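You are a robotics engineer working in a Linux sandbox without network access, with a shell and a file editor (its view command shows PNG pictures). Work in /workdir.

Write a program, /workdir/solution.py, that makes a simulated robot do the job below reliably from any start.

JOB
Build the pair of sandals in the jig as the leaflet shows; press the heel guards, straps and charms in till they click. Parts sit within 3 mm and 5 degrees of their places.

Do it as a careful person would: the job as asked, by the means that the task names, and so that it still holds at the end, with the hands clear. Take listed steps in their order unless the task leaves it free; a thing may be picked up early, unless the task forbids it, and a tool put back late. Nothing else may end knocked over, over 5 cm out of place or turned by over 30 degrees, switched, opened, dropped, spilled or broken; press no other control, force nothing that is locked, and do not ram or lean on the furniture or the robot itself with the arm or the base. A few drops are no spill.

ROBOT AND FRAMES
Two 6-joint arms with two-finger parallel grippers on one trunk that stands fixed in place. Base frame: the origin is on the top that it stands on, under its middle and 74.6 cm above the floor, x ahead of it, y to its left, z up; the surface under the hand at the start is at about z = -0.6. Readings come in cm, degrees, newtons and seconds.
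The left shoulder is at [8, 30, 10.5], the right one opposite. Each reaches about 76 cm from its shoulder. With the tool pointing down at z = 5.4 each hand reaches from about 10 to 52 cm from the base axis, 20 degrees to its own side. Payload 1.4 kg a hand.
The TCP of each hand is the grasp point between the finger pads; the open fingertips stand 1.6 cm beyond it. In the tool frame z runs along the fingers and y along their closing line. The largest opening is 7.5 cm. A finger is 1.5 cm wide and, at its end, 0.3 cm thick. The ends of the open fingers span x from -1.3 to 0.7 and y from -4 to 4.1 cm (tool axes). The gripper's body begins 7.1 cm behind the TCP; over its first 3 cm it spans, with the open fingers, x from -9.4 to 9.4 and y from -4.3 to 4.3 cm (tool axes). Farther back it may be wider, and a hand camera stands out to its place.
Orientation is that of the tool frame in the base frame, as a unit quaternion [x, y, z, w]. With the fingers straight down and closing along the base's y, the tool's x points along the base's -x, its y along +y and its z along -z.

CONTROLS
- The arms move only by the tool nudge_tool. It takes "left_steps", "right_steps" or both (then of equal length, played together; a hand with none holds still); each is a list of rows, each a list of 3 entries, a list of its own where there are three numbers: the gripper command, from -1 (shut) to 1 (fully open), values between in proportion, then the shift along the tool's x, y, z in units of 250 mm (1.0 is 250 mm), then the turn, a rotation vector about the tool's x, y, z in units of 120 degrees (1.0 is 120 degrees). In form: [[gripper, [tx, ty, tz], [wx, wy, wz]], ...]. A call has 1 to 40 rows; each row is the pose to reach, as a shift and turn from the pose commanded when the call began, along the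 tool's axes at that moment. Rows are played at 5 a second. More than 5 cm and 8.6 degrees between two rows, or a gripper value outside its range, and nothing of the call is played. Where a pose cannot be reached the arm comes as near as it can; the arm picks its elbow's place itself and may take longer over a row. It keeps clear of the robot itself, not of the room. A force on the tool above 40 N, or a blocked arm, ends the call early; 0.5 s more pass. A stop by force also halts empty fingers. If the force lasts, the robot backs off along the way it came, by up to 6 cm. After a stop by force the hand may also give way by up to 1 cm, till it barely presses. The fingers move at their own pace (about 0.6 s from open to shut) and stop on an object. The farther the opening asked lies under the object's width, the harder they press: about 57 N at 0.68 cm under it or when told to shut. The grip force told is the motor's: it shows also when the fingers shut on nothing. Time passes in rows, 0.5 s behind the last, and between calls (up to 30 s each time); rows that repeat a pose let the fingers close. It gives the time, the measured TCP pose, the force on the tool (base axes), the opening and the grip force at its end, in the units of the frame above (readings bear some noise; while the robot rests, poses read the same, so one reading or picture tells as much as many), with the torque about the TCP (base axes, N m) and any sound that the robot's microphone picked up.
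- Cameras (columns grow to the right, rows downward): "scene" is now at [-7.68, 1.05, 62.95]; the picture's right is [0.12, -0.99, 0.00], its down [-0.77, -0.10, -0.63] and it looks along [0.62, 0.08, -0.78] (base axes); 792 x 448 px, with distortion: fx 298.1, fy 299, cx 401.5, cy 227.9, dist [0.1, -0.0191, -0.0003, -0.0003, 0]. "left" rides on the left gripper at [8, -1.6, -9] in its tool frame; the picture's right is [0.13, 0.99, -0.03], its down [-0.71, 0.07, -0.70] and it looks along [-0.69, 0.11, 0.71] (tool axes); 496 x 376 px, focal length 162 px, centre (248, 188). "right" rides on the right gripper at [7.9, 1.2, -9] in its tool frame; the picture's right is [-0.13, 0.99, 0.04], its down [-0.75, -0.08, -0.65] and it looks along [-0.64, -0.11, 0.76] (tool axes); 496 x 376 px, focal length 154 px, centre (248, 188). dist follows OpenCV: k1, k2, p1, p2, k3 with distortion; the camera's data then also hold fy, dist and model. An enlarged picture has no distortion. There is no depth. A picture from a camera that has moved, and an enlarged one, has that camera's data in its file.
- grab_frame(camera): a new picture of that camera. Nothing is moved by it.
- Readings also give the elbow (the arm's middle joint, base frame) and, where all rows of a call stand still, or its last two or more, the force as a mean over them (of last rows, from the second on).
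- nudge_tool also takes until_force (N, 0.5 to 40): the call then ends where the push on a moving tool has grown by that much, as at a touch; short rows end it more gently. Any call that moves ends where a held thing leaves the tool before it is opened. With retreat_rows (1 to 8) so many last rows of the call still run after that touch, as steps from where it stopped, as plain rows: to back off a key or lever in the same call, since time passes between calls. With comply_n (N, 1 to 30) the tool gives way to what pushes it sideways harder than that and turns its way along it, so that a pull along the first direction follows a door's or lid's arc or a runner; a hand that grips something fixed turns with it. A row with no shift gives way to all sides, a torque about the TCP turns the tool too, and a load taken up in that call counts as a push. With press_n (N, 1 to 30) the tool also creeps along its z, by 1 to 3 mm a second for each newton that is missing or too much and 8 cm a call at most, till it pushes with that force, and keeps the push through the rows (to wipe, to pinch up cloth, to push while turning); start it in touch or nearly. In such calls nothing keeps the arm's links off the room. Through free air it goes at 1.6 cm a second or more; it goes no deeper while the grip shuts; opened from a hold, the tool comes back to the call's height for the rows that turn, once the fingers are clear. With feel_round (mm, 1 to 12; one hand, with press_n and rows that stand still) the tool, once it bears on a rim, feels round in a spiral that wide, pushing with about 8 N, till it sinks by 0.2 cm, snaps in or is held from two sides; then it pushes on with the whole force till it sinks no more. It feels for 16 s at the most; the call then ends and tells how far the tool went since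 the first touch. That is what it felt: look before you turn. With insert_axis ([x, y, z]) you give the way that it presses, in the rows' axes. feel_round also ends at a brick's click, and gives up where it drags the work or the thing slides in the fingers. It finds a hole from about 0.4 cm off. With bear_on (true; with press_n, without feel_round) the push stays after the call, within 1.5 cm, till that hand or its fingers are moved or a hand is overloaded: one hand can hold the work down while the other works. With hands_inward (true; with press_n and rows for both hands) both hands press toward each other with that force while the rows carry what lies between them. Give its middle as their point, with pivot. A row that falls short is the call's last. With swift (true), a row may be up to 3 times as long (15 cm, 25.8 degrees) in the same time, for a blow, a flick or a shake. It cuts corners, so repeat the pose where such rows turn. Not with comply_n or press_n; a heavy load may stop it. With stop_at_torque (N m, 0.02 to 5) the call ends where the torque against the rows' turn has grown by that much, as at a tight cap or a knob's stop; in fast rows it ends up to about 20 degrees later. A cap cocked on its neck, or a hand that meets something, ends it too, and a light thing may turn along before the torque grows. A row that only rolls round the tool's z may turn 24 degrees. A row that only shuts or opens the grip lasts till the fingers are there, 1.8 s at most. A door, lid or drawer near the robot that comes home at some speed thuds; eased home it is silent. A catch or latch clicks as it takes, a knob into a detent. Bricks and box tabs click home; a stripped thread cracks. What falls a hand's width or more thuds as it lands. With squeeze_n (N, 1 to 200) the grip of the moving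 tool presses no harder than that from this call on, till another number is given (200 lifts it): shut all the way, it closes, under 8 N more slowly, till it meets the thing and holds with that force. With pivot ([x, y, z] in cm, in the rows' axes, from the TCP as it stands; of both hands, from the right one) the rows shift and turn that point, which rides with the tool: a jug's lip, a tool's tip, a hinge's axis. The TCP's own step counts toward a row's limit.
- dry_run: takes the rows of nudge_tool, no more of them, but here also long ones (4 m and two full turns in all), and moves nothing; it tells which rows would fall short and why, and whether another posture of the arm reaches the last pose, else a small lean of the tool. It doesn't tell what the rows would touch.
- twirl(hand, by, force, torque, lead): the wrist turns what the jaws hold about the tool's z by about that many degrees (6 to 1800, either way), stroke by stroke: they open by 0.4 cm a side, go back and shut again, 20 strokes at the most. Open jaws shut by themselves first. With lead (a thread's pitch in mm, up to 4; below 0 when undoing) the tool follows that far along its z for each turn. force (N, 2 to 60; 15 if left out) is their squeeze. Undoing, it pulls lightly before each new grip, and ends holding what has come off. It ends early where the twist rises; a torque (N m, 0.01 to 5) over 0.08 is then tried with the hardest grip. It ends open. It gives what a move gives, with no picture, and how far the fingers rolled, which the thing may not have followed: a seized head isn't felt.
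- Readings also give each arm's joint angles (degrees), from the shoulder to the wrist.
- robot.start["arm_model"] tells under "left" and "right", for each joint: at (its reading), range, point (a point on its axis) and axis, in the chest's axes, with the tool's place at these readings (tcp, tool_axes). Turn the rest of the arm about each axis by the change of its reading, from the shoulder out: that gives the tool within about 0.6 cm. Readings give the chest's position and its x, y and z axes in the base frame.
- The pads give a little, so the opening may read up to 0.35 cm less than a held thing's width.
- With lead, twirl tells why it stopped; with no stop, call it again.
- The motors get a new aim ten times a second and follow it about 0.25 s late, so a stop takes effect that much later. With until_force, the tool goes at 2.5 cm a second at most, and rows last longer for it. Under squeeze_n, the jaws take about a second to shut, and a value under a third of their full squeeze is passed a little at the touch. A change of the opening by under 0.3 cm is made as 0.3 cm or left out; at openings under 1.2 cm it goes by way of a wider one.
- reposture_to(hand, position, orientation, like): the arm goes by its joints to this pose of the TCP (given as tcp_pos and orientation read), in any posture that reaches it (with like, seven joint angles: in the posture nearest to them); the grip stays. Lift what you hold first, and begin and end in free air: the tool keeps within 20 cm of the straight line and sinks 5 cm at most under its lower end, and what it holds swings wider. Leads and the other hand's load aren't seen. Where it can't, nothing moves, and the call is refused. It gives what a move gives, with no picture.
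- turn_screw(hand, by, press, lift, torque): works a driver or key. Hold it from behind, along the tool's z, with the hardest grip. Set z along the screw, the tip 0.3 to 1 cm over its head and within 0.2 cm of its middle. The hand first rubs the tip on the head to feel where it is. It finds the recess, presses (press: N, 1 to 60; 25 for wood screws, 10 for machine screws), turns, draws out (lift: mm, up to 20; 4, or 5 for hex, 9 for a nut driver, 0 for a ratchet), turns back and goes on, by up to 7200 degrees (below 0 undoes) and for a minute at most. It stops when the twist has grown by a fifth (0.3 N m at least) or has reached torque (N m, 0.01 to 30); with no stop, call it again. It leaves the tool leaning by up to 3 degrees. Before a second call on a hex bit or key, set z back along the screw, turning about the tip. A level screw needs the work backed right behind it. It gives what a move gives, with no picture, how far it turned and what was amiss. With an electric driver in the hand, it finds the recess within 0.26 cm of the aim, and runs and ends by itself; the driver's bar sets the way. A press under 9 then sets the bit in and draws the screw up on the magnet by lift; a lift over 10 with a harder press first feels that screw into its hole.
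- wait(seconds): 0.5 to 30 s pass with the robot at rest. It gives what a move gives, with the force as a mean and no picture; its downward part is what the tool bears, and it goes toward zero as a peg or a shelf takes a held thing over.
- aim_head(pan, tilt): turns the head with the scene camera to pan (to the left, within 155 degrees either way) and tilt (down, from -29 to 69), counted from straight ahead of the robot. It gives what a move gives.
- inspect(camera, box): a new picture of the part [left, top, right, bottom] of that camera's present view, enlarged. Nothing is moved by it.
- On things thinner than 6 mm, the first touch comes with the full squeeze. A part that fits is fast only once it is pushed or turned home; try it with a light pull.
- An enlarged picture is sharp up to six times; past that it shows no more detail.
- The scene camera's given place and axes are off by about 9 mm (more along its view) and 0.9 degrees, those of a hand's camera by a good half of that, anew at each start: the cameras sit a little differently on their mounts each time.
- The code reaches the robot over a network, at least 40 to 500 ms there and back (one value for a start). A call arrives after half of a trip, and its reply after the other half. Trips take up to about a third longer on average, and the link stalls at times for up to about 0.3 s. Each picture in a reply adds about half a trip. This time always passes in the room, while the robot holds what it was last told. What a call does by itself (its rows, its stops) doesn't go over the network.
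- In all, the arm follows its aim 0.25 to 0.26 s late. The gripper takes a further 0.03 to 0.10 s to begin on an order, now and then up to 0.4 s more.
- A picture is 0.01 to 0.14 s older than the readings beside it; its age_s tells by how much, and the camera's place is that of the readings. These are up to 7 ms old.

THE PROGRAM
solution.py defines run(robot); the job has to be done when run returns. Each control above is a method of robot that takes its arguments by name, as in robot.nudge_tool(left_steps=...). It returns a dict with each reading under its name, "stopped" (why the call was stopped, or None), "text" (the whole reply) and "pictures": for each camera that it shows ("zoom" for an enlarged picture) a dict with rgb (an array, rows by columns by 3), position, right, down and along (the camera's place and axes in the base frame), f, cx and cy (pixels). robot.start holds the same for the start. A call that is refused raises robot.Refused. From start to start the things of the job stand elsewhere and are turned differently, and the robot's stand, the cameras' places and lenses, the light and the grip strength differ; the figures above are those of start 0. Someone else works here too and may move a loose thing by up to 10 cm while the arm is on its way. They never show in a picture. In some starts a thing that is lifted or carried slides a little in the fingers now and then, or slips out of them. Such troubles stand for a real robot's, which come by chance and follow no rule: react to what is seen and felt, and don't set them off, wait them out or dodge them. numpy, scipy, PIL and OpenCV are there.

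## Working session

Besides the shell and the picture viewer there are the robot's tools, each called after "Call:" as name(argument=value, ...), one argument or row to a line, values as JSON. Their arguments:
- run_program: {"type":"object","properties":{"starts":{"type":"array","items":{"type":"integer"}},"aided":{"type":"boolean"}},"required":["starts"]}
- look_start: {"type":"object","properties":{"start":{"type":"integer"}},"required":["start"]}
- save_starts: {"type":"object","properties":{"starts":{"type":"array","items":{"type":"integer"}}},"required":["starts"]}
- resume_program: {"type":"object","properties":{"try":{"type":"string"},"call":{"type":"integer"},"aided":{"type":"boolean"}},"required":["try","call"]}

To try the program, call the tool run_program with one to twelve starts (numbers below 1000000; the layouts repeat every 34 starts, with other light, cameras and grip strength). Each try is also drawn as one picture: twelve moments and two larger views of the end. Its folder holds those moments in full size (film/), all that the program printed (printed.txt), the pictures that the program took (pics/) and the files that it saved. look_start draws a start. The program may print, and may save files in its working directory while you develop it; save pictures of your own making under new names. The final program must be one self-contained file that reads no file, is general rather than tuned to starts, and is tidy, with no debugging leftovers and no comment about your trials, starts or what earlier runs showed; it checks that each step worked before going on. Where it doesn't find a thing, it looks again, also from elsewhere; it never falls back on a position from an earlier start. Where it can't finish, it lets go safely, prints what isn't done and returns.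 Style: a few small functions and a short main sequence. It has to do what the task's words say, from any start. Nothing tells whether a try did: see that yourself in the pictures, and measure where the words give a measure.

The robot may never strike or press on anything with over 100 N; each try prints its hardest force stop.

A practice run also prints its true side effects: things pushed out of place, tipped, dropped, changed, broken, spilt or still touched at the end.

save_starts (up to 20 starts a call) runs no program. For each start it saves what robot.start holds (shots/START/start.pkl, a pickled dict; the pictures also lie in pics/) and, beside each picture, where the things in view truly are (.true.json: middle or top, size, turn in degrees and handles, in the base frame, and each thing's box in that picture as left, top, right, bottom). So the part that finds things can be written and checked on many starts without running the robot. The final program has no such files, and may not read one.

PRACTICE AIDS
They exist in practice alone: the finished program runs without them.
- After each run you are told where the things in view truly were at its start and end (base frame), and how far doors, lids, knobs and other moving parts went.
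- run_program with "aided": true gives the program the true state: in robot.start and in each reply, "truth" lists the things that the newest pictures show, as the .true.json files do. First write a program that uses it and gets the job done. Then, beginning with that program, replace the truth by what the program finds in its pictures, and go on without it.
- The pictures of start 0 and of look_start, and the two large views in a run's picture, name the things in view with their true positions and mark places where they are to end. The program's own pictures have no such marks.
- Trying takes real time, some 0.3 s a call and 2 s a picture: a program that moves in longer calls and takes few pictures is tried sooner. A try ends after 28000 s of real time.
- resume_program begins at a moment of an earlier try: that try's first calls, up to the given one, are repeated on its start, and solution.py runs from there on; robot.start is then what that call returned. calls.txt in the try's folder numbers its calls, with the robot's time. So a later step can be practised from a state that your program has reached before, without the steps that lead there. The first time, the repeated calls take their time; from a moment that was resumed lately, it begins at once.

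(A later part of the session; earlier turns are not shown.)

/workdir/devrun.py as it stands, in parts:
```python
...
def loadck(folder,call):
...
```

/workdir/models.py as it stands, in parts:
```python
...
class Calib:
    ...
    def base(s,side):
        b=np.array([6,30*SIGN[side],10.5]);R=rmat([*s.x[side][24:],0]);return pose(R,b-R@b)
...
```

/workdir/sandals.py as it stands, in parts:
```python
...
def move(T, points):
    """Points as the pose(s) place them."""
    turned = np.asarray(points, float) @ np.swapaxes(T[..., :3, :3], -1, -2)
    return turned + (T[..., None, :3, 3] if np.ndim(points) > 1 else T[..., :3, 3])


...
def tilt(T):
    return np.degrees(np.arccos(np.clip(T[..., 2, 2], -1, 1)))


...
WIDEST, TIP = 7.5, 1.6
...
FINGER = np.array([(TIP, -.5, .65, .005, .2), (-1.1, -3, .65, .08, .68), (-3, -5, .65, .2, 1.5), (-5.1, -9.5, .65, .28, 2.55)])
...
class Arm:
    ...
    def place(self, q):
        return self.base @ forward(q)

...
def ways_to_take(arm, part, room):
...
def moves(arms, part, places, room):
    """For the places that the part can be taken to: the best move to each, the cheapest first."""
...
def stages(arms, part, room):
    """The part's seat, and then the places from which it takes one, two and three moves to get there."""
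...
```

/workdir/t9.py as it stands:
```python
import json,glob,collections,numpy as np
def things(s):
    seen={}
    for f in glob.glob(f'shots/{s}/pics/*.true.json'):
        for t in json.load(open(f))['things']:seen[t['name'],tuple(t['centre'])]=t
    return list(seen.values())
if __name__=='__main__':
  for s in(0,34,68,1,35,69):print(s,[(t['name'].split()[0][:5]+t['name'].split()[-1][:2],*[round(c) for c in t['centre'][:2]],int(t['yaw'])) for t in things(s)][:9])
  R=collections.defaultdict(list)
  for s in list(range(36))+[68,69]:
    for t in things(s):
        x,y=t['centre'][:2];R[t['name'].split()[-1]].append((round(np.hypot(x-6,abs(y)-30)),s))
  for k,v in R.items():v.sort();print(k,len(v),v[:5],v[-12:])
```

```bash
cd /workdir; ./R 051 | cut -c1-900
```

```text
212 1907 O|lsol aaD.m||lrou SD.m||||lfoo D<drop@371>lD.m||ogua aaaaa<sit@523>laaaaaa<sit@635>laaaaaaa GAVE@764 |tgua aaaaaaaaaaaaaaaaaaa GAVE@1101 |ostr S<gone@1126>|wclo l|ostr aa<moved@1163><gone@1176>|bbal l|ostr aD...mm|tstr aD..D.mm|wclo aaaaaaaaaaaaaaaa GAVE@1626 |||gdia aaa.D.m||
213 1915 O|lfoo ll|wclo |pflo lll|lsol aaD.m||lrou D.mmm<seat@292>m|lsqu D.mmm<seat@356>m||rsqu S<gone@408>lS<short@418>S<locked; the commanded pose is now the measured one@432>S<short@437>S<short@442>SD.m|lfoo aaD.m||ogua aaaaaaaaaaaaaaaaaaa<sit@901> GAVE@901 |tgua aaaaaaaaaaaaaaaaaaa GAVE@1243 |ostr a<moved@1250>SSS<gone@1310>|rhea l|ostr aaD.mm||wclo <gone@1440>lSa<FORCE@1474>lSaa<miss@1526>a<moved@1532>a<miss@1543><gone@1549>l<gone@1557>Saa.D.m|||gdia D<reach@1733>D.m|rhea aD..m<seat@1822>D...m|
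215 1793 O|lsol aD<sit@155><gone@172>lll<gone@187>llD<sit@207>D.m||||||||ogua aaaaaaaaaaaaaaaaaaa GAVE@804 |tgua SSS<gone@857>lS<gone@893>laaaaaaaaaaaa GAVE@1127 |ostr aS<gone@1171>|ysta l|ostr S<gone@1207>|ysta l|ostr S<gone@1239>|ysta l|ostr S<gone@1270>|ysta l|ostr S<gone@1303>|ysta l|ostr S<gone@1332>|ysta l|ostr S<gone@1361>|ysta l|ostr SaD.mm||wclo aa.D.m||ysta aa.D..m|||pflo D....m
216 1474 O|lsol aaD.m||lrou S<gone@239>laD.m||||||ogua aaaaaaaaaaaaaaaaaaaa GAVE@776 |tgua aaaaaaaaaaaaaaaaaaa GAVE@1109 |ostr aD<sit@1141>D.mm|tstr D..m<seat@1211>D..mm|wclo a.D.m|||||
217 1734 O|tgua lll|lsol aaD.m||||||||ogua aaaaaaa<miss@555>aaaaaaaaaaaa GAVE@773 |tgua aaaaaaaaaaaaaaaaaa GAVE@1110 |ostr aaaD...mm||wclo aaaaaaaaaaaa<moved@1469>aaaa<drop@1551>l GAVE@1555 |bbal D.<FORCE@1588>m|ysta D....m|||
218 1622 O|lsol aaD.m||lrou D<drop@233>lD.mm||||||ogua aaaaaaaaaaaaaaaaaaa<drop@735>a GAVE@756 |tgua aaaaa<drop@841>aaaaaaa<drop@965>aaaaa<drop@1055>aa GAVE@1094 |||wclo aa.D..m||||rhea a<miss@1386>a<miss@1399>a<drop@1415>la<miss@1435>a<art charm CRASH Traceback (most recent call last):@1449>raise LinAlgError("SVD did not converge")numpy.linalg.LinAlgError: SVD did not convergea<miss@1467>aaaa..D..m|
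219 2609 O|||||||||ogua aaD.mm|lfoo m|tgua aaaaaa<sit@557>laaa<sit@610>laaaaaaaaa GAVE@782 |ostr S<gone@808>|wclo l|ostr aaaaaD.mm|tstr D<drop@973>lD............<entry@1026>D............<entry@1077>D<moved@1088><gone@1094>laaD<drop@1141>lD<sit@1156>D<drop@1176>llllaaD.mm|wclo aa.D..........m<gone@1392>laaa.D......<te cloud charm the orange strap has left its place@1511>|lsol a<left sole the orange strap has left its place@1529>a<left sole the orange strap has left its place@1546>a<left sole the orange strap has left its place@1563>a<left sole the orange strap has left its place@1587>a< row 1 steps farther than a row can; nothing moved@1607>D<moved@1633>m|wclo D<te cloud charm the orange strap has left its place@1656>|lsol m|wclo <gone@1676>la< row 1 steps farther than a row can; nothing moved@1692>a<moved@1701> GAVE@1701 |bbal D<lue ball charm the orange strap has left its place@1720>|ls
221 1474 O|lsol a<moved@131>aD.m||||||||ogua aaaaaaaaaaaaaaaaaaaa GAVE@745 |tgua aaaaaaaaaaaaaaaaaaaa GAVE@1080 |ostr aaD.mm||wclo a.D...m||ysta a.D.m||rhea D.....m<seat@1393>D.....m|
222 2599 O|lsol aaD.m||||||||ogua aaaaaaaaaaaaa<drop@650>aaaaaa GAVE@764 |tgua S<short@771>S<gone@783>llS<gone@828>llS<gone@873>ll<gone@903>l32<unseen@1003>lll<gone@1035>l32<unseen@1135> GAVE@1135 |ostr aaD.mm|tstr D...mm|wclo a.D.m||ysta D.m<gone@1420>laaa.....D..m|gdia a..D<en diamond charm the teal strap has left its place@1585>|rsol m|gdia <gone@1603>l36<unseen@1736>l36<unseen@1869> GAVE@1869 |rhea D<red heart charm the teal strap has left its place@1888>|rsol m|rhea D<red heart charm the teal strap has left its place@1919>|rsol m|rhea D<red heart charm the teal strap has left its place@1949>|rsol m|rhea aD<red heart charm the teal strap has left its place@2003>|rsol m|rhea D<red heart charm the teal strap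 has left its place@2034>|rsol m|rhea D<red heart charm the teal strap has left its place@2065>|rsol m|rhea D<red heart charm the teal strap has left its place@2095>|rsol m|rhea D<r
223 1761 O|rrou |lsol aaD.m||||rrou <gone@295>l18S<short@394>S<gone@419>lllS<moved@435>S<gone@454>lllS<gone@482>lllS<short@496>S<gone@515>lS<gone@539> GAVE@539 ||||ogua aaaaaaaaaaaaaaaaaaa GAVE@996 |tgua S<gone@1020>laaaaaaaaaaaaaaaa GAVE@1318 |ostr aaD.mm|tstr aD<sit@1432><gone@1443>laD.mm|wclo aaa.D.m|||||
224 1649 O|||||||||ogua aaaaaaaaaaaaaaaaaaa GAVE@713 |tgua aaaaaaaaaaaaaaaaaa GAVE@1052 |ostr aaD.mm||wclo aaaaa.D<moved@1281><gone@1287>l<gone@1295><gone@1301>llS<moved@1326>a<moved@1341><gone@1352>l<gone@1376>lS<moved@1407><gone@1419>l<gone@1432>llll GAVE@1470 |||||
227 82 O
```

```bash
cd /workdir && grep -E "aside|direct| put " runs/051_start221/log.txt | grep guard | head -24 | cut -c1-200; diff <(cat src_049/8_*.py) <(cat src/8_*.py) | head -60; grep -n "^FINGER" src_049/4_*.py src/4_*.py
```

```text
416 822s  aside orange heel guard left 13.6 None [-35.4   -7.64] tilt 90.0 90.0 tool 6.65 6.65 pad [0.07 1.71] w 4.89 5.99
425 839s  put orange heel guard None 0.53 lean 0.0 grasp off [ 0.   -0.   -0.17  0.5   0.14 -0.12]
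432 854s  aside orange heel guard left 13.64 None [-37.88 -11.43] tilt 90.0 90.0 tool 8.95 8.95 pad [-0.06  1.71] w 4.89 5.99
442 876s  put orange heel guard None 0.64 lean 0.0 grasp off [ 0.16 -0.02 -0.11 -1.54  0.32 -0.06]
449 891s  aside orange heel guard left 13.6 None [-39.76 -13.23] tilt 90.0 90.0 tool 8.95 8.95 pad [-0.06  1.71] w 4.89 5.99
458 909s  put orange heel guard None 0.47 lean 0.0 grasp off [ 0.09 -0.01 -0.07  0.59  0.43 -0.33]
465 922s  aside orange heel guard left 13.63 None [-37.95  -9.77] tilt 90.0 90.0 tool 6.65 6.65 pad [0.07 1.71] w 4.89 5.99
474 941s  put orange heel guard None 0.44 lean 0.0 grasp off [ 0.09 -0.   -0.14  0.63  0.4  -0.14]
481 953s  aside orange heel guard left 13.9 None [-36.93 -14.76] tilt 90.0 90.0 tool 8.95 8.95 pad [0.2  1.71] w 4.89 5.99
490 971s  put orange heel guard None 0.47 lean 0.0 grasp off [-0.08 -0.   -0.21  0.46  0.22 -0.16]
497 986s  aside orange heel guard left 13.57 None [-39.46 -13.04] tilt 90.0 90.0 tool 6.65 6.65 pad [0.07 1.71] w 4.89 5.99
506 1006s  put orange heel guard None 0.45 lean 0.0 grasp off [-0.03 -0.   -0.15  0.58  0.39  0.06]
514 1026s  aside orange heel guard left 14.03 None [-44.02 -18.28] tilt 90.0 90.0 tool 6.65 6.65 pad [0.07 1.71] w 4.89 5.99
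523 1047s  put orange heel guard None 0.53 lean 0.0 grasp off [ 0.07 -0.01 -0.02 -0.56 -0.35  0.21]
531 1069s  aside orange heel guard left 13.47 None [-36.28 -14.59] tilt 90.0 90.0 tool 6.65 6.65 pad [0.07 1.71] w 4.89 5.99
541 1093s  put orange heel guard None 0.52 lean 0.0 grasp off [ 0.15  0.02 -0.07  0.42  0.11  0.17]
549 1111s  aside orange heel guard left 13.53 None [-38.23 -12.95] tilt 90.0 90.0 tool 6.65 6.65 pad [0.07 1.71] w 4.89 5.99
559 1132s  put orange heel guard None 0.31 lean 0.0 grasp off [-0.04 -0.03 -0.09 -2.42 -0.15  0.15]
567 1151s  aside orange heel guard left 13.73 None [-41.84 -16.38] tilt 90.0 90.0 tool 6.65 6.65 pad [0.07 1.71] w 4.89 5.99
577 1174s  put orange heel guard None 0.41 lean 0.0 grasp off [ 0.09 -0.03 -0.07 -1.09  0.21 -0.1 ]
585 1195s  aside orange heel guard left 13.68 None [-34.05 -10.9 ] tilt 90.0 90.0 tool 8.95 8.95 pad [-0.06  1.71] w 4.89 5.99
594 1215s  put orange heel guard None 0.57 lean 0.0 grasp off [ 0.1  -0.03 -0.17 -0.69  0.34 -0.53]
601 1230s  aside orange heel guard left 13.78 None [-35.33 -13.18] tilt 90.0 90.0 tool 6.65 6.65 pad [0.07 1.71] w 4.89 5.99
610 1248s  put orange heel guard None 0.54 lean 0.0 grasp off [-0.02  0.   -0.09  0.63  0.22 -0.21]
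118,119c118,119
<     for side, hold in part.failed_holds[-6:]:
<         costs += (side == arm.side) * (.5 + 3 * np.exp(-(norm(angles(inv(hold) @ grasps.pose), axis=1) / 15) ** 2))
---
>     alike = [norm(angles(inv(hold) @ grasps.pose), axis=1) < 10 for side, hold in part.failed_holds[-8:] if side == arm.side]
>     costs += .5 * len(alike) + np.array([0, 3, np.inf])[np.minimum(sum(alike), 2)]
230c230,232
<         if room.headroom(room.fine, core + way * np.linspace(.5, length, 12)[:, None, None]).min() > -.1:
---
>         overlaps = (Room.chart.lookup(room.fine, core + way * np.linspace(0, length, 14)[:, None, None]) > foot + .1).sum(1)
>         to_edge = [np.min([rim[:, :2] + step - TABLE[0], TABLE[1] - rim[:, :2] - step]) for step in (0, length * way[:2])]
>         if np.diff(overlaps).max() <= 0 and overlaps[-1] == 0 and to_edge[1] > min(to_edge[0], 5):
238,240c240,266
<     behind = part.middle + way * (corners @ way).min() + (0, 0, corners[:, 2].min())
<     across = (part.kind == 'guard') * np.cross(way, part.T[:3, 2])[2] ** 2
<     return [(behind - back * way, 2 * abs(back - 1.2) + 16 * across, back) for back in (.7, 1.2, 2, 3)]
---
>     sides = ConvexHull(corners[:, :2]).equations
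>     *normal, offset = sides[(sides[:, :2] @ way[:2] / sides[:, 2]).argmax()]
>     behind = part.middle - way * offset / (way[:2] @ normal) + (0, 0, corners[:, 2].min())
>     cost = part.mesh.size * (1 - (way[:2] @ normal) ** 2) + 16 * (part.kind == 'guard') * np.cross(way, part.T[:3, 2])[2] ** 2
>     return [(behind - back * way, cost + 2 * abs(back - 1.2), back) for back in (.7, 1.2, 2, 3)]
> 
> 
> def pushes(arm, part, slides, room, without):
>     """For each slide that the arm can make, the best way: the cost, the arm, its tool's first pose and step, and the part's step."""
>     options = [(point, step + (back - .4) * unit(step), cost + extra) for step, cost in slides for point, extra, back in touch_points(part, unit(step))]
>     points, steps, costs = map(np.array, zip(*options))
>     outward = np.interp(norm((part.middle - arm.base[:3, 3])[:2]), (8, 20, 40, 60), (-35, 0, 0, 35))
>     aside, lean, twist = RANDOM.uniform((-50, outward - 24, -120), (50, outward + 24, 120), (600, 3)).T
>     poses = turn('z', aside) @ natural(arm, part.middle, lean, twist) @ pose((-.07, 0, -TIP))
>     poses[:, 2, 3] += .35 - move(poses, finger_points(0))[..., 2].min(1)
>     grasps = Grasps(poses, *np.zeros((3, len(poses))))
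>     grasps = selected(grasps, arm.leeway(arm.joints(pose(part.middle) @ poses)) > 0)
>     edge_on = 1 - abs(unit(steps) @ unit(grasps.pose[:, :3, 1] * (1, 1, 0)).T)
>     overhang = (-unit(steps) @ grasps.pose[:, :3, 2].T).clip(0)  # fingers that lean over a part press it down
>     costs = costs[:, None] + 6 * edge_on + 40 / part.mesh.size * overhang ** 2
>     totals = workable(arm, pose(points), grasps, costs, room, HANDLING[part.kind].rise, 3000)
>     for share in (1, .5):
>         totals[np.isinf(workable(arm, pose(points + share * steps), grasps, totals, without, 1))] = np.inf
>     for (gain, _), rows in zip(slides, np.split(np.arange(len(points)), len(slides))):
>         if totals[rows].min(initial=np.inf) < np.inf:
>             i = rows[totals[rows].min(1).argmin()]
>             yield totals[i].min(), arm, pose(points[i]) @ grasps.pose[totals[i].argmin()], steps[i], gain
244,264c270,278
<     """A way to push a part to where it is easier to get at: the arm, its tool's first pose and step, and the part's step."""
<     room, without = bench.room(), bench.room(part)
<     options = [(point, step + (back - .4) * unit(step), step, cost + extra) for step, cost in free_slides(bench, part, without)
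<                for point, extra, back in touch_points(part, unit(step))]
<     best = np.inf, None
<     for arm in bench.arms if options else []:
<         points, steps, gains, costs = map(np.array, zip(*options))
<         outward = np.interp(norm((part.middle - arm.base[:3, 3])[:2]), (8, 20, 40, 60), (-35, 0, 0, 35))
<         aside, lean, twist = RANDOM.uniform((-50, outward - 24, -120), (50, outward + 24, 120), (600, 3)).T
<         poses = turn('z', aside) @ natural(arm, part.middle, lean, twist) @ pose((-.07, 0, -TIP))
<         poses[:, 2, 3] += .35 - move(poses, finger_points(0))[..., 2].min(1)
<         grasps = Grasps(poses, *np.zeros((3, len(poses))))
<         grasps = selected(grasps, arm.leeway(arm.joints(pose(part.middle) @ poses)) > 0)
<         edge_on = 1 - abs(unit(steps) @ unit(grasps.pose[:, :3, 1] * (1, 1, 0)).T)
<         totals = workable(arm, pose(points), grasps, costs[:, None] + 6 * edge_on, room, HANDLING[part.kind].rise, 2000)
src_049/4_arm.py:12:FINGER = np.array([(TIP, -.5, .65, .005, .2), (-1.1, -3, .65, .08, .68), (-3, -5, .65, .2, 1.5), (-5.2, -8.5, .65, .28, 2.55)])
src/4_arm.py:12:FINGER = np.array([(TIP, -.5, .65, .005, .2), (-1.1, -3, .65, .08, .68), (-3, -5, .65, .2, 1.5), (-5.1, -9.5, .65, .28, 2.55)])
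```

```bash
cd /workdir && grep -hE "aside|direct" runs/050_start17[67]/log.txt runs/050_start180/log.txt | grep guard | head -24 | cut -c1-200; cat K
```

```text
393 750s  aside orange heel guard left 23.43 None [-45.11  -1.12] tilt 90.08 90.0 tool 0.49 6.65 pad [0.07 1.31] w 4.89 5.99
410 786s  aside orange heel guard left 11.18 None [-47.04  -6.48] tilt 90.0 0.0 tool 42.43 48.0 pad [-0.08  2.27] w 4.89 5.99
429 823s  direct orange heel guard left 1.72 sole [-5.   -5.63] tilt 0.0 0.0 tool 0.0 0.0 pad [1.28 1.4 ] w 4.89 5.99
474 903s  aside orange heel guard left 33.46 None [-41.63   1.54] tilt 178.6 132.0 tool 12.65 36.1 pad [0.99 1.62] w 4.89 5.99
491 939s  aside orange heel guard left 10.77 None [-40.27  -0.24] tilt 90.0 0.0 tool 42.43 48.0 pad [-0.08  1.87] w 4.89 5.99
509 975s  direct orange heel guard left 1.79 sole [-5.   -5.63] tilt 0.0 0.0 tool 0.0 0.0 pad [1.28 1.4 ] w 4.89 5.99
549 1051s  aside teal heel guard right 23.0 None [ -1.15 -19.07] tilt 90.05 90.0 tool 0.12 6.65 pad [0.07 1.31] w 4.89 5.99
568 1090s  aside teal heel guard right 11.6 None [36.34  1.13] tilt 90.0 0.0 tool 42.43 48.0 pad [-0.08  2.27] w 4.89 5.99
589 1135s  direct teal heel guard right 1.8 sole [ 5.   -5.63] tilt 0.0 0.0 tool 0.0 0.0 pad [1.28 1.4 ] w 4.89 5.99
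632 1214s  aside teal heel guard right 32.42 None [ -0.58 -18.74] tilt 178.68 132.0 tool 6.32 42.04 pad [1.14 1.52] w 4.89 5.99
648 1247s  aside teal heel guard left 11.08 None [-40.36   0.64] tilt 90.0 0.0 tool 42.43 48.0 pad [-0.08  1.87] w 4.89 5.99
668 1291s  direct teal heel guard left 2.93 sole [ 5.   -5.63] tilt 0.0 0.0 tool 0.0 0.0 pad [1.28 1.4 ] w 4.89 5.99
404 810s  aside orange heel guard right 23.49 None [  7.93 -21.37] tilt 90.0 90.0 tool 8.95 8.95 pad [-0.06  1.71] w 4.89 5.99
423 852s  aside orange heel guard right 10.37 None [25.58 -2.99] tilt 90.0 0.0 tool 42.43 48.0 pad [-0.08  2.27] w 4.89 5.99
442 895s  direct orange heel guard right 2.16 sole [-5.   -5.63] tilt 0.0 0.0 tool 18.0 18.0 pad [1.63 0.96] w 4.89 5.99
503 1050s  aside teal heel guard left 23.74 None [  5.44 -20.98] tilt 90.0 90.0 tool 19.15 19.15 pad [0.45 1.66] w 4.89 5.99
521 1086s  aside teal heel guard right 10.29 None [  6.76 -19.43] tilt 90.0 0.0 tool 42.43 48.0 pad [-0.08  2.27] w 4.89 5.99
540 1136s  direct teal heel guard left 1.87 sole [ 5.   -5.63] tilt 0.0 0.0 tool 0.0 0.0 pad [1.28 1.4 ] w 4.89 5.99
439 888s  aside orange heel guard left 12.9 None [27.18 -9.67] tilt 89.55 0.0 tool 41.55 48.0 pad [0.22 1.87] w 4.89 5.99
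462 944s  direct orange heel guard left 5.48 sole [-5.   -5.63] tilt 0.0 0.0 tool 36.0 36.0 pad [0.7 1.3] w 4.89 5.99
513 1061s  direct orange heel guard left 8.76 sole [-5.   -5.63] tilt 0.0 0.0 tool 24.0 24.0 pad [0.65 1.78] w 4.89 5.99
557 1146s  aside orange heel guard left 34.1 None [27.66 -6.42] tilt 179.92 132.0 tool 24.07 24.29 pad [0.65 1.78] w 4.89 5.99
574 1187s  aside orange heel guard left 13.72 None [ 29.98 -13.51] tilt 90.0 0.0 tool 42.43 48.0 pad [-0.08  2.27] w 4.89 5.99
593 1229s  direct orange heel guard left 5.53 sole [-5.   -5.63] tilt 0.0 0.0 tool 36.0 36.0 pad [0.7 1.3] w 4.89 5.99
#!/bin/bash
# K "layouts A" "layouts B" [flags] : two offline planner runs side by side
export OPENBLAS_NUM_THREADS=1; cd /workdir
(timeout 560 python3 kin.py $1 $3 > /tmp/k1.txt 2>&1 & timeout 560 python3 kin.py $2 $3 > /tmp/k2.txt 2>&1; wait); cat /tmp/k1.txt /tmp/k2.txt | grep -v "^ direct" | sed 's/\([0-9]\)\.[0-9]*/\1/g; s/  */ /g; s/pad.*//; s/ charm//; s/ heel//' | cut -c1-220
```

```bash
cd /workdir && export OPENBLAS_NUM_THREADS=1 && ls runs/051_start221/ck04* && cat > t70.py <<'E'
import sandals,devrun,sys
from sandals import *
sandals.log=lambda *a:None
np.set_printoptions(precision=2,suppress=True,linewidth=200)
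b=devrun.loadck('051_start221',int(sys.argv[1]));p=b.parts[8]
print(p.T)
room=b.room(p)
for a in b.arms:
    g=ways_to_take(a,p,room);print(a.side,len(g.pose),np.unique((180-tilt(p.T@g.pose)).round(0)) if len(g.pose) else '')
for s,goals in enumerate(stages(b.arms,p,room)):
    m=moves(b.arms,p,goals,room)
    print(s,len(goals),Counter(round(float(tilt(g.T))) for g in goals),len(m),m and (m[0].cost,m[0].place.T[:3]))
    if m:break
E
python3 t70.py 447; ./B 050 | head -20
```

```text
runs/051_start221/ck0414.pkl
runs/051_start221/ck0430.pkl
runs/051_start221/ck0447.pkl
runs/051_start221/ck0463.pkl
runs/051_start221/ck0479.pkl
runs/051_start221/ck0495.pkl
[[  0.39   0.05   0.92 -37.88]
 [  0.91   0.11  -0.4  -11.43]
 [ -0.12   0.99   0.     2.47]
 [  0.     0.     0.     1.  ]]
left 280 [ 1.  5.  7.  9. 11. 13. 14. 17. 19. 23. 25. 29. 31. 35. 37. 41. 42.]
right 0 
0 2 Counter({0: 1, 180: 1}) 0 []
1 200 Counter({0: 100, 180: 100}) 0 []
2 240 Counter({0: 120, 180: 120}) 0 []
3 240 Counter({0: 120, 180: 120}) 0 []
70 585 put  .28 [-.01 -.22 -.17 -.16 .38 -.29] right sole left 2 jig  tilt 0 0 tool 24 24 pad  w 6 7
71 1424 take  .25 [-.04 .25 -.03 .1 -.08 -.02] red heart left 15 strap  tilt 56 0 tool 39 18 pad  w 1 2
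73 261 put  .3 [ .08 -.13 -.38 .02 -.51 -.2 ] right sole right 1 jig  tilt 0 0 tool 0 0 pad  w 6 7
73 320 put  .25 [ .24 .05 -.05 .16 .05 -.14] left square left 4 sole  tilt 0 0 tool 0 0 pad  w 2 4
73 1123 take  .38 [-.12 .18 .5 .49 .01 .39] white cloud left 11 strap  tilt 87 0 tool 39 48 pad  w 1 2
73 1253 put  .57 [-.41 .17 .48 .39 1.35 -.16] white cloud left 2 strap  tilt 0 0 tool 0 0 pad  w 1 2
73 1265 put  .27 [-.01 -.22 -.19 -.71 -.33 .12] white cloud left 2 strap  tilt 0 0 tool 0 0 pad  w 1 2
73 1422 press  .24 [ .1 -.01 -.36 .08 -.19 -.02] red heart right 5 strap  tilt 46 0 tool 10 36 pad  w 1 2
74 308 put  .38 [-.04 -.17 -.4 -.45 -.37 .25] right sole right 5 jig  tilt 0 0 tool 30 30 pad  w 6 7
74 339 put  .65 [-.59 .16 -.05 -.22 .1 1.6 ] left round left 4 sole  tilt 0 0 tool 0 0 pad  w 2 4
74 353 press  .61 [-.57 .23 -.05 -.18 .18 1.34] left round left 4 sole  tilt 0 0 tool 0 0 pad  w 2 4
74 371 take  .33 [-.23 .24 . .01 -.19 1.22] left square left 4 sole  tilt 0 0 tool 0 0 pad  w 2 4
74 383 put  .87 [-.83 .12 -.07 -.39 -. 1.17] left square left 4 sole  tilt 0 0 tool 0 0 pad  w 2 4
74 393 put  .9 [-.79 .34 -.07 -.02 . 1.54] left square left 4 sole  tilt 0 0 tool 0 0 pad  w 2 4
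75 845 take  .31 [ .24 -.12 -.19 -.23 -.54 .05] right square right 5 sole  tilt 0 0 tool 12 12 pad  w 2 4
75 1463 put  .25 [-.13 -.17 .02 -.23 .06 .21] teal strap right 2 sole  tilt 0 0 tool 24 24 pad  w 5 6
76 762 take  .29 [ .17 -.22 -.09 -.26 .03 -.1 ] green diamond left 12 None  tilt 0 0 tool 30 30 pad  w 1 2
80 904 put  .32 [ .14 .2 .25 .23 .22 -.28] teal strap right 6 sole  tilt 0 0 tool 54 54 pad  w 5 6
86 421 take  .4 [ .15 -.01 .59 -.17 -.71 .21] right footbed right 7 sole  tilt 0 0 tool 42 42 pad  w 4 6
86 434 take  .54 [ .28 -.15 .67 -.2 -1.08 .05] right footbed right 10 sole  tilt 0 0 tool 42 42 pad  w 4 6
```

```bash
cd /workdir && export OPENBLAS_NUM_THREADS=1 && grep -hE "aside|direct|settle|felt" runs/050_start186/log.txt | awk '$1>400&&$1<440' | cut -c1-200; grep -hE "aside|direct|settle|felt" runs/050_start173/log.txt | awk '$1>1105&&$1<1126' | cut -c1-200;  grep -hE "aside|direct|settle|felt|put" runs/050_start176/log.txt | awk '$1>405&&$1<429' | cut -c1-200; cat > t70.py <<'E'
import sandals,devrun,sys
from sandals import *
sandals.log=lambda *a:None
np.set_printoptions(precision=2,suppress=True,linewidth=200)
FINGER[3,:2]=-5.2,-8.5
def heel(T,w):
    return [move(T,[(x,y,z) for y in (-w/2-2.55,-w/2-.28,w/2+.28,w/2+2.55)])[:,2].min().round(2) for x,z in ((-8.5,-5.2),(-9.5,-5.1),(-5,-3),(-3,-1.1),(-9.4,-7.1))], move(T,(0,0,TIP))[2].round(2)
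b=devrun.loadck('051_start221',447);p=b.parts[8]
room=b.room(p)
for s,goals in enumerate(stages(b.arms,p,room)):
    m=moves(b.arms,p,goals,room)
    if m:break
for m in m[:60:12]:print(180-tilt(p.T@m.grasp),heel(p.T@m.grasp,m.opening),180-tilt(m.place.T@m.grasp),heel(m.place.T@m.grasp,m.opening))
E
python3 t70.py 447
```

```text
406 870s   felt inf
413 885s  direct right footbed right 7.07 sole [5. 0.] tilt 0.0 0.0 tool 42.0 42.0 pad [0.5  2.46] w 4.9 6.0
417 896s   felt inf
418 899s   settle 0.37 [ 0.08 -0.03  0.58 -0.19 -0.58  0.23]
419 902s   settle 0.36 [ 0.07 -0.05  0.58 -0.15 -0.54  0.44]
420 906s   settle 0.35 [ 0.13 -0.02  0.53 -0.23 -0.37  0.29]
421 909s   settle 0.4 [ 0.15 -0.01  0.59 -0.17 -0.71  0.21]
426 920s  direct right footbed right 10.57 sole [5. 0.] tilt 0.0 0.0 tool 42.0 42.0 pad [0.5  2.46] w 4.9 6.0
430 928s   felt inf
431 931s   settle 0.55 [ 0.28 -0.16  0.69 -0.24 -1.21  0.05]
432 934s   settle 0.58 [ 0.27 -0.17  0.75 -0.48 -1.34 -0.01]
433 938s   settle 0.56 [ 0.28 -0.15  0.71 -0.13 -1.37  0.1 ]
434 941s   settle 0.54 [ 0.28 -0.15  0.67 -0.2  -1.08  0.05]
439 953s  direct right footbed right 14.07 sole [5. 0.] tilt 0.0 0.0 tool 42.0 42.0 pad [0.5  2.46] w 4.9 6.0
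1112 2387s  aside white cloud charm left 11.83 strap [-5.    1.08] tilt 87.41 0.0 tool 39.78 48.0 pad [-0.12  1.54] w 1.48 2.58
1118 2402s   felt 0.21
1120 2405s   settle 0.3 [-0.09  0.1   0.43  0.37  0.39  0.15]
1121 2408s   settle 0.34 [0.   0.19 0.44 0.45 0.28 0.01]
1122 2412s   settle 0.32 [-0.05  0.14  0.45  0.4   0.18  0.14]
1123 2415s   settle 0.38 [-0.12  0.18  0.5   0.49  0.01  0.39]
410 786s  aside orange heel guard left 11.18 None [-47.04  -6.48] tilt 90.0 0.0 tool 42.43 48.0 pad [-0.08  2.27] w 4.89 5.99
414 793s   felt inf
415 797s   settle 0.07 [ 0.07  0.02 -0.03  0.17  0.1  -0.07]
421 804s  put orange heel guard None 1.4 lean 0.0 grasp off [ 0.05  0.04 -0.12  1.81  0.54 -0.71]
42.42695096909475 ([np.float64(11.29), np.float64(11.88), np.float64(7.34), np.float64(4.61), np.float64(13.29)], np.float64(1.27)) 48.00000000000003 ([np.float64(0.53), np.float64(-0.28), np.float64(1.65), np.float64(1.87), np.float64(1.13)], np.float64(2.29))
```

```bash
cd /workdir && ls layouts; cat kin.py; for s in 212 217; do grep -E "aside|direct" runs/051_start$s/log.txt | grep cloud | head -7 | cut -c1-200; done; grep -E "aside|direct" runs/051_start*/log.txt | grep cloud | grep strap | cut -c15-200
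```

```text
10.pkl
11.pkl
12.pkl
14.pkl
15.pkl
16.pkl
17.pkl
18.pkl
2.pkl
21.pkl
23.pkl
3.pkl
30.pkl
32.pkl
5.pkl
6.pkl
7.pkl
8.pkl
9.pkl
"""offline kinematic run of the whole planner: python3 kin.py layouts... [-v]"""
from dev import *
import sys,sandals,os
from t9 import things
S=sandals;LOG=[]
S.log=lambda *a:LOG.append(' '.join(str(round(float(x),1) if isinstance(x,(float,np.floating)) else x) for x in a))
S.print=lambda *a:0
def play(s,c,**k):s.read=s.command=np.array(c[-1]);s.clicked=True;s.width=s.opening if not s.load else s.width
def grip(s,o,q=200):s.opening=o;s.width=o or sys._getframe(1).f_locals.get('plan',Move(*[0]*6)).width
def sync(s):s.command=s.read
Arm.play,Arm.grip,Arm.synchronise=play,grip,sync
S.refit=lambda b,a,t,sp,guess=None,*r,**k:(t.T if guess is None else guess[0],1.)
def recognise(b,a,p):
    if not in_its_host(p):
        r=np.concatenate(p.symmetry[:,:3,:3]@np.transpose(p.rests),1).T@p.T[:3,:3].T;m=pose(p.middle);p.T=m@righted(r[r[:,2].argmin()])@inv(m)@p.T
    b.confirm(p,p.T);return True
S.recognise=recognise
S.feel_beside=lambda *a:np.inf
def slide(b,p,f=S.slide):
    if f(b,p):c=pose(p.middle);p.T=c@turn('z',RANDOM.uniform(-25,25)*(p.mesh.size<5))@inv(c)@p.T;return True
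S.slide=slide
def td(s,T,level):return level
Arm.touch_down=td
def find(s,p):raise Trouble('LOST '+p.name)
Bench.find=find
class Stuck(Exception):pass
def adv(b,p,f=S.advance):
    t=[l for l in LOG if 'TROUBLE' in l]
    if len(t)>2:raise Stuck
    f(b,p)
S.advance=adv
def install(b,p):
    for _ in range(12):
        attempt(b,S.advance,p)
        for o in b.parts[6:b.parts.index(p)]:o.placed=True
        if p.placed:return
    raise Trouble
def layout(n):
    f='/tmp/layout%d.pkl'%n
    real=sorted(glob.glob('/workdir/layouts/%d.pkl'%n))
    if real and all(T is not None for T in pickle.load(open(real[0],'rb'))[1].values()):return pickle.load(open(real[0],'rb'))
    if os.path.exists(f):return pickle.load(open(f,'rb'))
    rack,parts=make_parts();r='runs/018_start%d'%n;R=np.random.default_rng(n)
    if os.path.exists(r):stand=[d for d in load(r) if d['tag']=='whole'][0]['stand'];F,U=pickle.load(open(r+'/found.pkl','rb'))
    else:
        pic=FakeRobot(n).start['pictures']['scene'];T,sc=find_jig(View(pic,camera_pose(pic)));stand=inv(T)
        U=((Room.chart.points()[...,1]>25)*10).astype('f');F={'rack':pose((0,14.5,0))}
    tr=things(n);z0=min(t['foot_top_z'][0] for t in tr);H=bare_table(stand);stamp(H,rack.mesh,F['rack'])
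    for p in sorted(parts,key=lambda p:-p.mesh.size):
        key=[k for k in p.name.split() if not(p.kind=='cushion' and k in('left','right'))];m=[t for t in tr if all(k in t['name'] for k in key)]
        if F.get(p.name) is None:
            if m:t=m[0];tr.remove(t);at=move(stand,t['centre']);yaw=t['yaw']+heading(stand);rest=min(p.rests,key=lambda d:abs(tilt(righted(d))-t['tilt'])+d[1])
            else:
                free=ndimage.distance_transform_edt(H==0)*.2
                while 1:
                    at=move(stand,(R.uniform(12,50),R.uniform(-45,45),0))
                    if Room.chart.lookup(free,at)>1.5 and at[1]<20:break
                yaw=R.uniform(0,360);rest=p.rests[R.integers(len(p.rests))]
            T=pose(at)@turn('z',yaw)@righted(rest)@pose(-p.mesh.middle);pts=move(T,p.mesh.points)
            F[p.name]=lift(-pts[:,2].min()+(Room.chart.lookup(H,pts).max() if p.kind=='charm' else 0))@T
        stamp(H,p.mesh,F[p.name])
    pickle.dump((stand,F,U),open(f,'wb'));return stand,F,U
def bench(n):
    stand,F,U=layout(n);b=Bench.__new__(Bench);b.stand=stand;b.arms=fake_arms(n,stand);b.rack,b.parts=make_parts();b.jig=b.parts[0].host;b.ground=bare_table(stand);b.clutter=U.astype('f');b.clutter[:340]=0;b.active=b.arms[1]
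    for a in b.arms:a.home=a.q
    for p in [b.rack]+b.parts:p.T=F[p.name]
    for p in sorted([b.rack]+b.parts,key=lambda p:-p.mesh.size):p.T=b.at_rest(p,p.T)
    return b
if __name__=='__main__':
    for n in [int(a) for a in sys.argv[1:] if a[0]!='-']:
        b=bench(n);t0=time.time();out=[];total=0
        only=[int(a[2:]) for a in sys.argv if a[:2]=='-p']
        for i,p in enumerate(b.parts):
            if only and i not in only:p.T=p.seats[0];p.placed=True;continue
            LOG.clear()
            try:install(b,p)
            except (Trouble,Stuck) as e:
                out.append('FAIL %s: %s'%(p.name,{l.split(p.name,1)[1][1:].replace(p.name,'it') for l in LOG if 'TROUBLE' in l}));p.T=p.seats[0];p.placed=True
                for a in b.arms:a.load=None
            else:out+=list({'(%s)'%l[8:] for l in LOG if 'TROUBLE' in l})
            k=sum(l.startswith(' shove') for l in LOG);out+=['[%d shove %s]'%(k,p.name)]*(k>0)
            total+=sum(l.startswith((' aside',' direct',' shove')) for l in LOG)
            if '-v' in sys.argv:print('\n'.join(l for l in LOG if l.startswith((' aside',' direct',' shove','TROUBLE'))))
        print(n,'%.0fs'%(time.time()-t0),total,'moves',' '.join(out).replace(' charm','').replace(' heel','').replace(' cushion','').replace('no hand gets at the','nohand'),flush=True)
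1133 2660s  aside white cloud charm right 18.45 None [37.92  7.31] tilt 90.0 90.0 tool 24.0 24.0 pad [0.26 1.33] w 1.8 2.9
1320 3125s  aside white cloud charm right 16.13 None [42.36  7.18] tilt 90.0 90.0 tool 0.0 0.0 pad [0.28 1.28] w 1.8 2.9
1342 3176s  aside white cloud charm right 16.14 None [42.19  8.39] tilt 90.0 90.0 tool 0.0 0.0 pad [0.28 1.28] w 1.8 2.9
1360 3215s  aside white cloud charm right 16.12 None [42.32  8.48] tilt 90.0 90.0 tool 0.0 0.0 pad [0.28 1.28] w 1.8 2.9
1379 3257s  aside white cloud charm right 16.12 None [38.06  6.02] tilt 90.0 90.0 tool 0.0 0.0 pad [0.28 1.28] w 1.8 2.9
1399 3304s  aside white cloud charm right 15.91 None [40.92  7.37] tilt 90.0 90.0 tool 0.0 0.0 pad [0.28 1.28] w 1.8 2.9
1417 3346s  aside white cloud charm right 16.28 None [37.75  9.2 ] tilt 90.0 90.0 tool 0.0 0.0 pad [0.28 1.28] w 1.8 2.9
358 733s  aside white cloud charm left 16.64 None [ 31.31 -18.99] tilt 90.0 90.0 tool 0.0 0.0 pad [0.52 1.28] w 1.8 2.9
1250 2680s  aside white cloud charm right 16.46 None [49.08  4.69] tilt 90.0 90.0 tool 6.0 6.0 pad [0.51 1.27] w 1.8 2.9
1269 2728s  aside white cloud charm right 16.33 None [44.57  3.25] tilt 90.0 90.0 tool 0.0 0.0 pad [-0.42  1.28] w 1.8 2.9
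1290 2777s  aside white cloud charm right 16.34 None [45.37  4.65] tilt 90.0 90.0 tool 0.0 0.0 pad [0.28 1.28] w 1.8 2.9
1308 2813s  aside white cloud charm right 16.36 None [44.2   5.08] tilt 90.0 90.0 tool 0.0 0.0 pad [0.28 1.28] w 1.8 2.9
1328 2858s  aside white cloud charm right 16.55 None [41.66  6.97] tilt 90.0 90.0 tool 0.0 0.0 pad [0.28 1.28] w 1.8 2.9
1347 2902s  aside white cloud charm right 16.55 None [41.67  6.17] tilt 90.0 90.0 tool 0.0 0.0 pad [0.28 1.28] w 1.8 2.9
213/log.txt:1512 3375s  aside white cloud charm left 13.76 strap [-5.    1.08] tilt 89.81 0.0 tool 41.85 48.0 pad [0.16 1.47] w 1.8 2.9
213/log.txt:1528 3414s  aside white cloud charm left 12.41 strap [-5.    1.08] tilt 90.85 0.0 tool 42.88 48.0 pad [0.22 1.54] w 1.48 2.08
213/log.txt:1534 3431s  aside white cloud charm left 12.13 strap [-5.    1.08] tilt 88.91 0.0 tool 35.16 54.0 pad [0.27 1.47] w 1.48 2.58
213/log.txt:1597 3600s  aside white cloud charm left 13.04 strap [-5.    1.08] tilt 90.0 0.0 tool 42.0 48.0 pad [0.15 1.47] w 1.8 2.9
213/log.txt:1624 3666s  direct white cloud charm left 2.86 strap [-5.    1.08] tilt 1.17 0.0 tool 1.17 0.0 pad [0.07 1.44] w 1.15 2.25
215/log.txt:1500 3482s  aside white cloud charm left 14.01 strap [-5.    1.08] tilt 90.0 0.0 tool 42.0 48.0 pad [0.15 1.47] w 1.8 2.9
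215/log.txt:1526 3544s  direct white cloud charm left 3.8 strap [-5.    1.08] tilt 1.1 0.0 tool 6.89 6.0 pad [0.08 1.44] w 1.15 2.25
216/log.txt:1248 2991s  aside white cloud charm right 15.16 strap [-5.    1.08] tilt 90.0 0.0 tool 42.0 48.0 pad [0.15 1.47] w 1.8 2.9
216/log.txt:1274 3062s  direct white cloud charm left 3.09 strap [-5.    1.08] tilt 1.05 0.0 tool 1.05 0.0 pad [0.07 1.44] w 1.15 2.25
217/log.txt:1463 3156s  aside white cloud charm left 12.66 strap [-5.    1.08] tilt 87.68 0.0 tool 33.72 54.0 pad [-0.39  1.45] w 1.48 2.58
218/log.txt:1224 2558s  aside white cloud charm left 13.27 strap [-5.    1.08] tilt 90.0 0.0 tool 42.0 48.0 pad [0.15 1.47] w 1.8 2.9
218/log.txt:1249 2612s  direct white cloud charm left 3.76 strap [-5.    1.08] tilt 0.12 0.0 tool 12.08 12.0 pad [0.42 1.49] w 1.15 2.25
219/log.txt:1296 2733s  aside white cloud charm left 13.32 strap [-5.    1.08] tilt 90.0 0.0 tool 42.0 48.0 pad [0.15 1.47] w 1.8 2.9
219/log.txt:1321 2788s  direct white cloud charm left 2.83 strap [-5.    1.08] tilt 0.75 0.0 tool 0.75 0.0 pad [0.07 1.44] w 1.15 2.25
219/log.txt:1440 3062s  aside white cloud charm left 13.53 strap [-5.    1.08] tilt 90.0 0.0 tool 42.0 48.0 pad [0.15 1.47] w 1.8 2.9
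219/log.txt:1468 3125s  direct white cloud charm left 2.77 strap [-5.    1.08] tilt 0.2 0.0 tool 0.2 0.0 pad [0.07 1.44] w 1.15 2.25
219/log.txt:1639 3437s  direct white cloud charm left 5.81 strap [-5.    1.08] tilt 0.0 0.0 tool 12.0 12.0 pad [-0.32  1.49] w 1.15 2.25
221/log.txt:1194 2483s  aside white cloud charm left 13.32 strap [-5.    1.08] tilt 90.0 0.0 tool 42.0 48.0 pad [0.15 1.47] w 1.8 2.9
221/log.txt:1217 2528s  direct white cloud charm left 3.65 strap [-5.    1.08] tilt 1.06 0.0 tool 10.96 12.0 pad [0.42 1.49] w 1.15 2.25
222/log.txt:1259 2656s  aside white cloud charm right 13.76 strap [-5.    1.08] tilt 90.0 0.0 tool 42.0 48.0 pad [0.15 1.47] w 1.8 2.9
222/log.txt:1285 2719s  direct white cloud charm left 2.96 strap [-5.    1.08] tilt 0.35 0.0 tool 0.35 0.0 pad [0.07 1.44] w 1.15 2.25
223/log.txt:1538 3047s  aside white cloud charm right 15.33 strap [-5.    1.08] tilt 90.0 0.0 tool 42.0 48.0 pad [0.15 1.47] w 1.8 2.9
223/log.txt:1566 3112s  direct white cloud charm left 2.8 strap [-5.    1.08] tilt 0.7 0.0 tool 0.7 0.0 pad [0.07 1.44] w 1.15 2.25
224/log.txt:1249 2625s  aside white cloud charm left 13.7 strap [-5.    1.08] tilt 90.0 0.0 tool 42.0 48.0 pad [0.15 1.47] w 1.8 2.9
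224/log.txt:1274 2682s  direct white cloud charm left 2.73 strap [-5.    1.08] tilt 0.3 0.0 tool 0.3 0.0 pad [0.07 1.44] w 1.15 2.25
```

```bash
cd /workdir && export OPENBLAS_NUM_THREADS=1 && cat > t70.py <<'E'
import sandals,devrun,sys
from sandals import *
sandals.log=lambda *a:None
np.set_printoptions(precision=2,suppress=True,linewidth=200)
import glob
run,call,idx=sys.argv[1],int(sys.argv[2]),int(sys.argv[3])
call=max(c for c in (int(f[-8:-4]) for f in glob.glob('runs/%s/ck*'%run)) if c<=call)
b=devrun.loadck(run,call);p=b.parts[idx]
print(call,p.T[:3],[a.base[:2,3] for a in b.arms])
room=b.room(p)
for a in b.arms:
    g=ways_to_take(a,p,room);print(a.side,len(g.pose),np.unique((180-tilt(p.T@g.pose)).round(0)) if len(g.pose) else '')
for s,goals in enumerate(stages(b.arms,p,room)):
    m=moves(b.arms,p,goals,room)
    print(s,len(goals),dict(Counter(round(float(tilt(g.T))) for g in goals)),{tuple(move(g.T,p.mesh.middle)[:2].round().tolist()) for g in goals},len(m),m and (m[0].cost,m[0].place.T[:2,3],tilt(m[0].place.T)))
    if m:break
E
python3 t70.py 051_start212 1360 12; python3 t70.py 051_start217 1308 12
```

```text
1358 [[ 1.    0.    0.   42.19]
 [ 0.    0.   -1.    8.39]
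 [ 0.    1.    0.    0.49]] [array([ -8.31, -34.35]), array([ 51.1 , -23.47])]
left 0 
right 68 [ 0.  6. 12. 18. 24. 30. 36. 42.]
0 1 {0: 1} {(-5.0, 1.0)} 0 []
1 354 {38: 131, 51: 107, 0: 116} {(-36.0, -8.0), (-5.0, 1.0), (36.0, 8.0), (-32.0, -8.0), (48.0, 8.0), (40.0, 0.0), (16.0, -20.0), (20.0, -20.0), (44.0, 8.0), (48.0, 12.0), (40.0, 8.0)} 0 []
2 1055 {90: 227, 38: 240, 51: 217, 0: 144, 102: 227} {(-36.0, -8.0), (-5.0, 1.0), (36.0, 8.0), (-32.0, -8.0), (48.0, 8.0), (40.0, 0.0), (16.0, -20.0), (20.0, -20.0), (44.0, 8.0), (48.0, 12.0), (40.0, 8.0)} 0 []
3 1520 {90: 457, 38: 239, 51: 223, 0: 144, 102: 457} {(-36.0, -8.0), (-5.0, 1.0), (36.0, 8.0), (-32.0, -8.0), (48.0, 8.0), (40.0, 0.0), (16.0, -20.0), (20.0, -20.0), (44.0, 8.0), (48.0, 12.0), (40.0, 8.0)} 0 []
1306 [[ 1.    0.    0.   45.37]
 [ 0.    0.   -1.    4.65]
 [ 0.    1.    0.    0.49]] [array([ -7.36, -29.48]), array([ 52.82, -27.18])]
left 0 
right 68 [ 0.  6. 12. 18. 24. 30. 36. 42.]
0 1 {0: 1} {(-5.0, 1.0)} 0 []
1 166 {51: 84, 38: 32, 0: 50} {(-5.0, 1.0), (52.0, 8.0), (36.0, 8.0), (52.0, 4.0), (44.0, 0.0), (48.0, 4.0), (52.0, 0.0), (28.0, 12.0), (40.0, 12.0), (44.0, 4.0), (48.0, 8.0)} 0 []
2 1110 {90: 255, 38: 240, 51: 216, 0: 144, 102: 255} {(-5.0, 1.0), (52.0, 8.0), (36.0, 8.0), (52.0, 4.0), (44.0, 0.0), (48.0, 4.0), (52.0, 0.0), (28.0, 12.0), (40.0, 12.0), (44.0, 4.0), (48.0, 8.0)} 0 []
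3 1574 {90: 486, 38: 240, 51: 218, 0: 144, 102: 486} {(-5.0, 1.0), (52.0, 8.0), (36.0, 8.0), (52.0, 4.0), (44.0, 0.0), (48.0, 4.0), (52.0, 0.0), (28.0, 12.0), (40.0, 12.0), (44.0, 4.0), (48.0, 8.0)} 0 []
```

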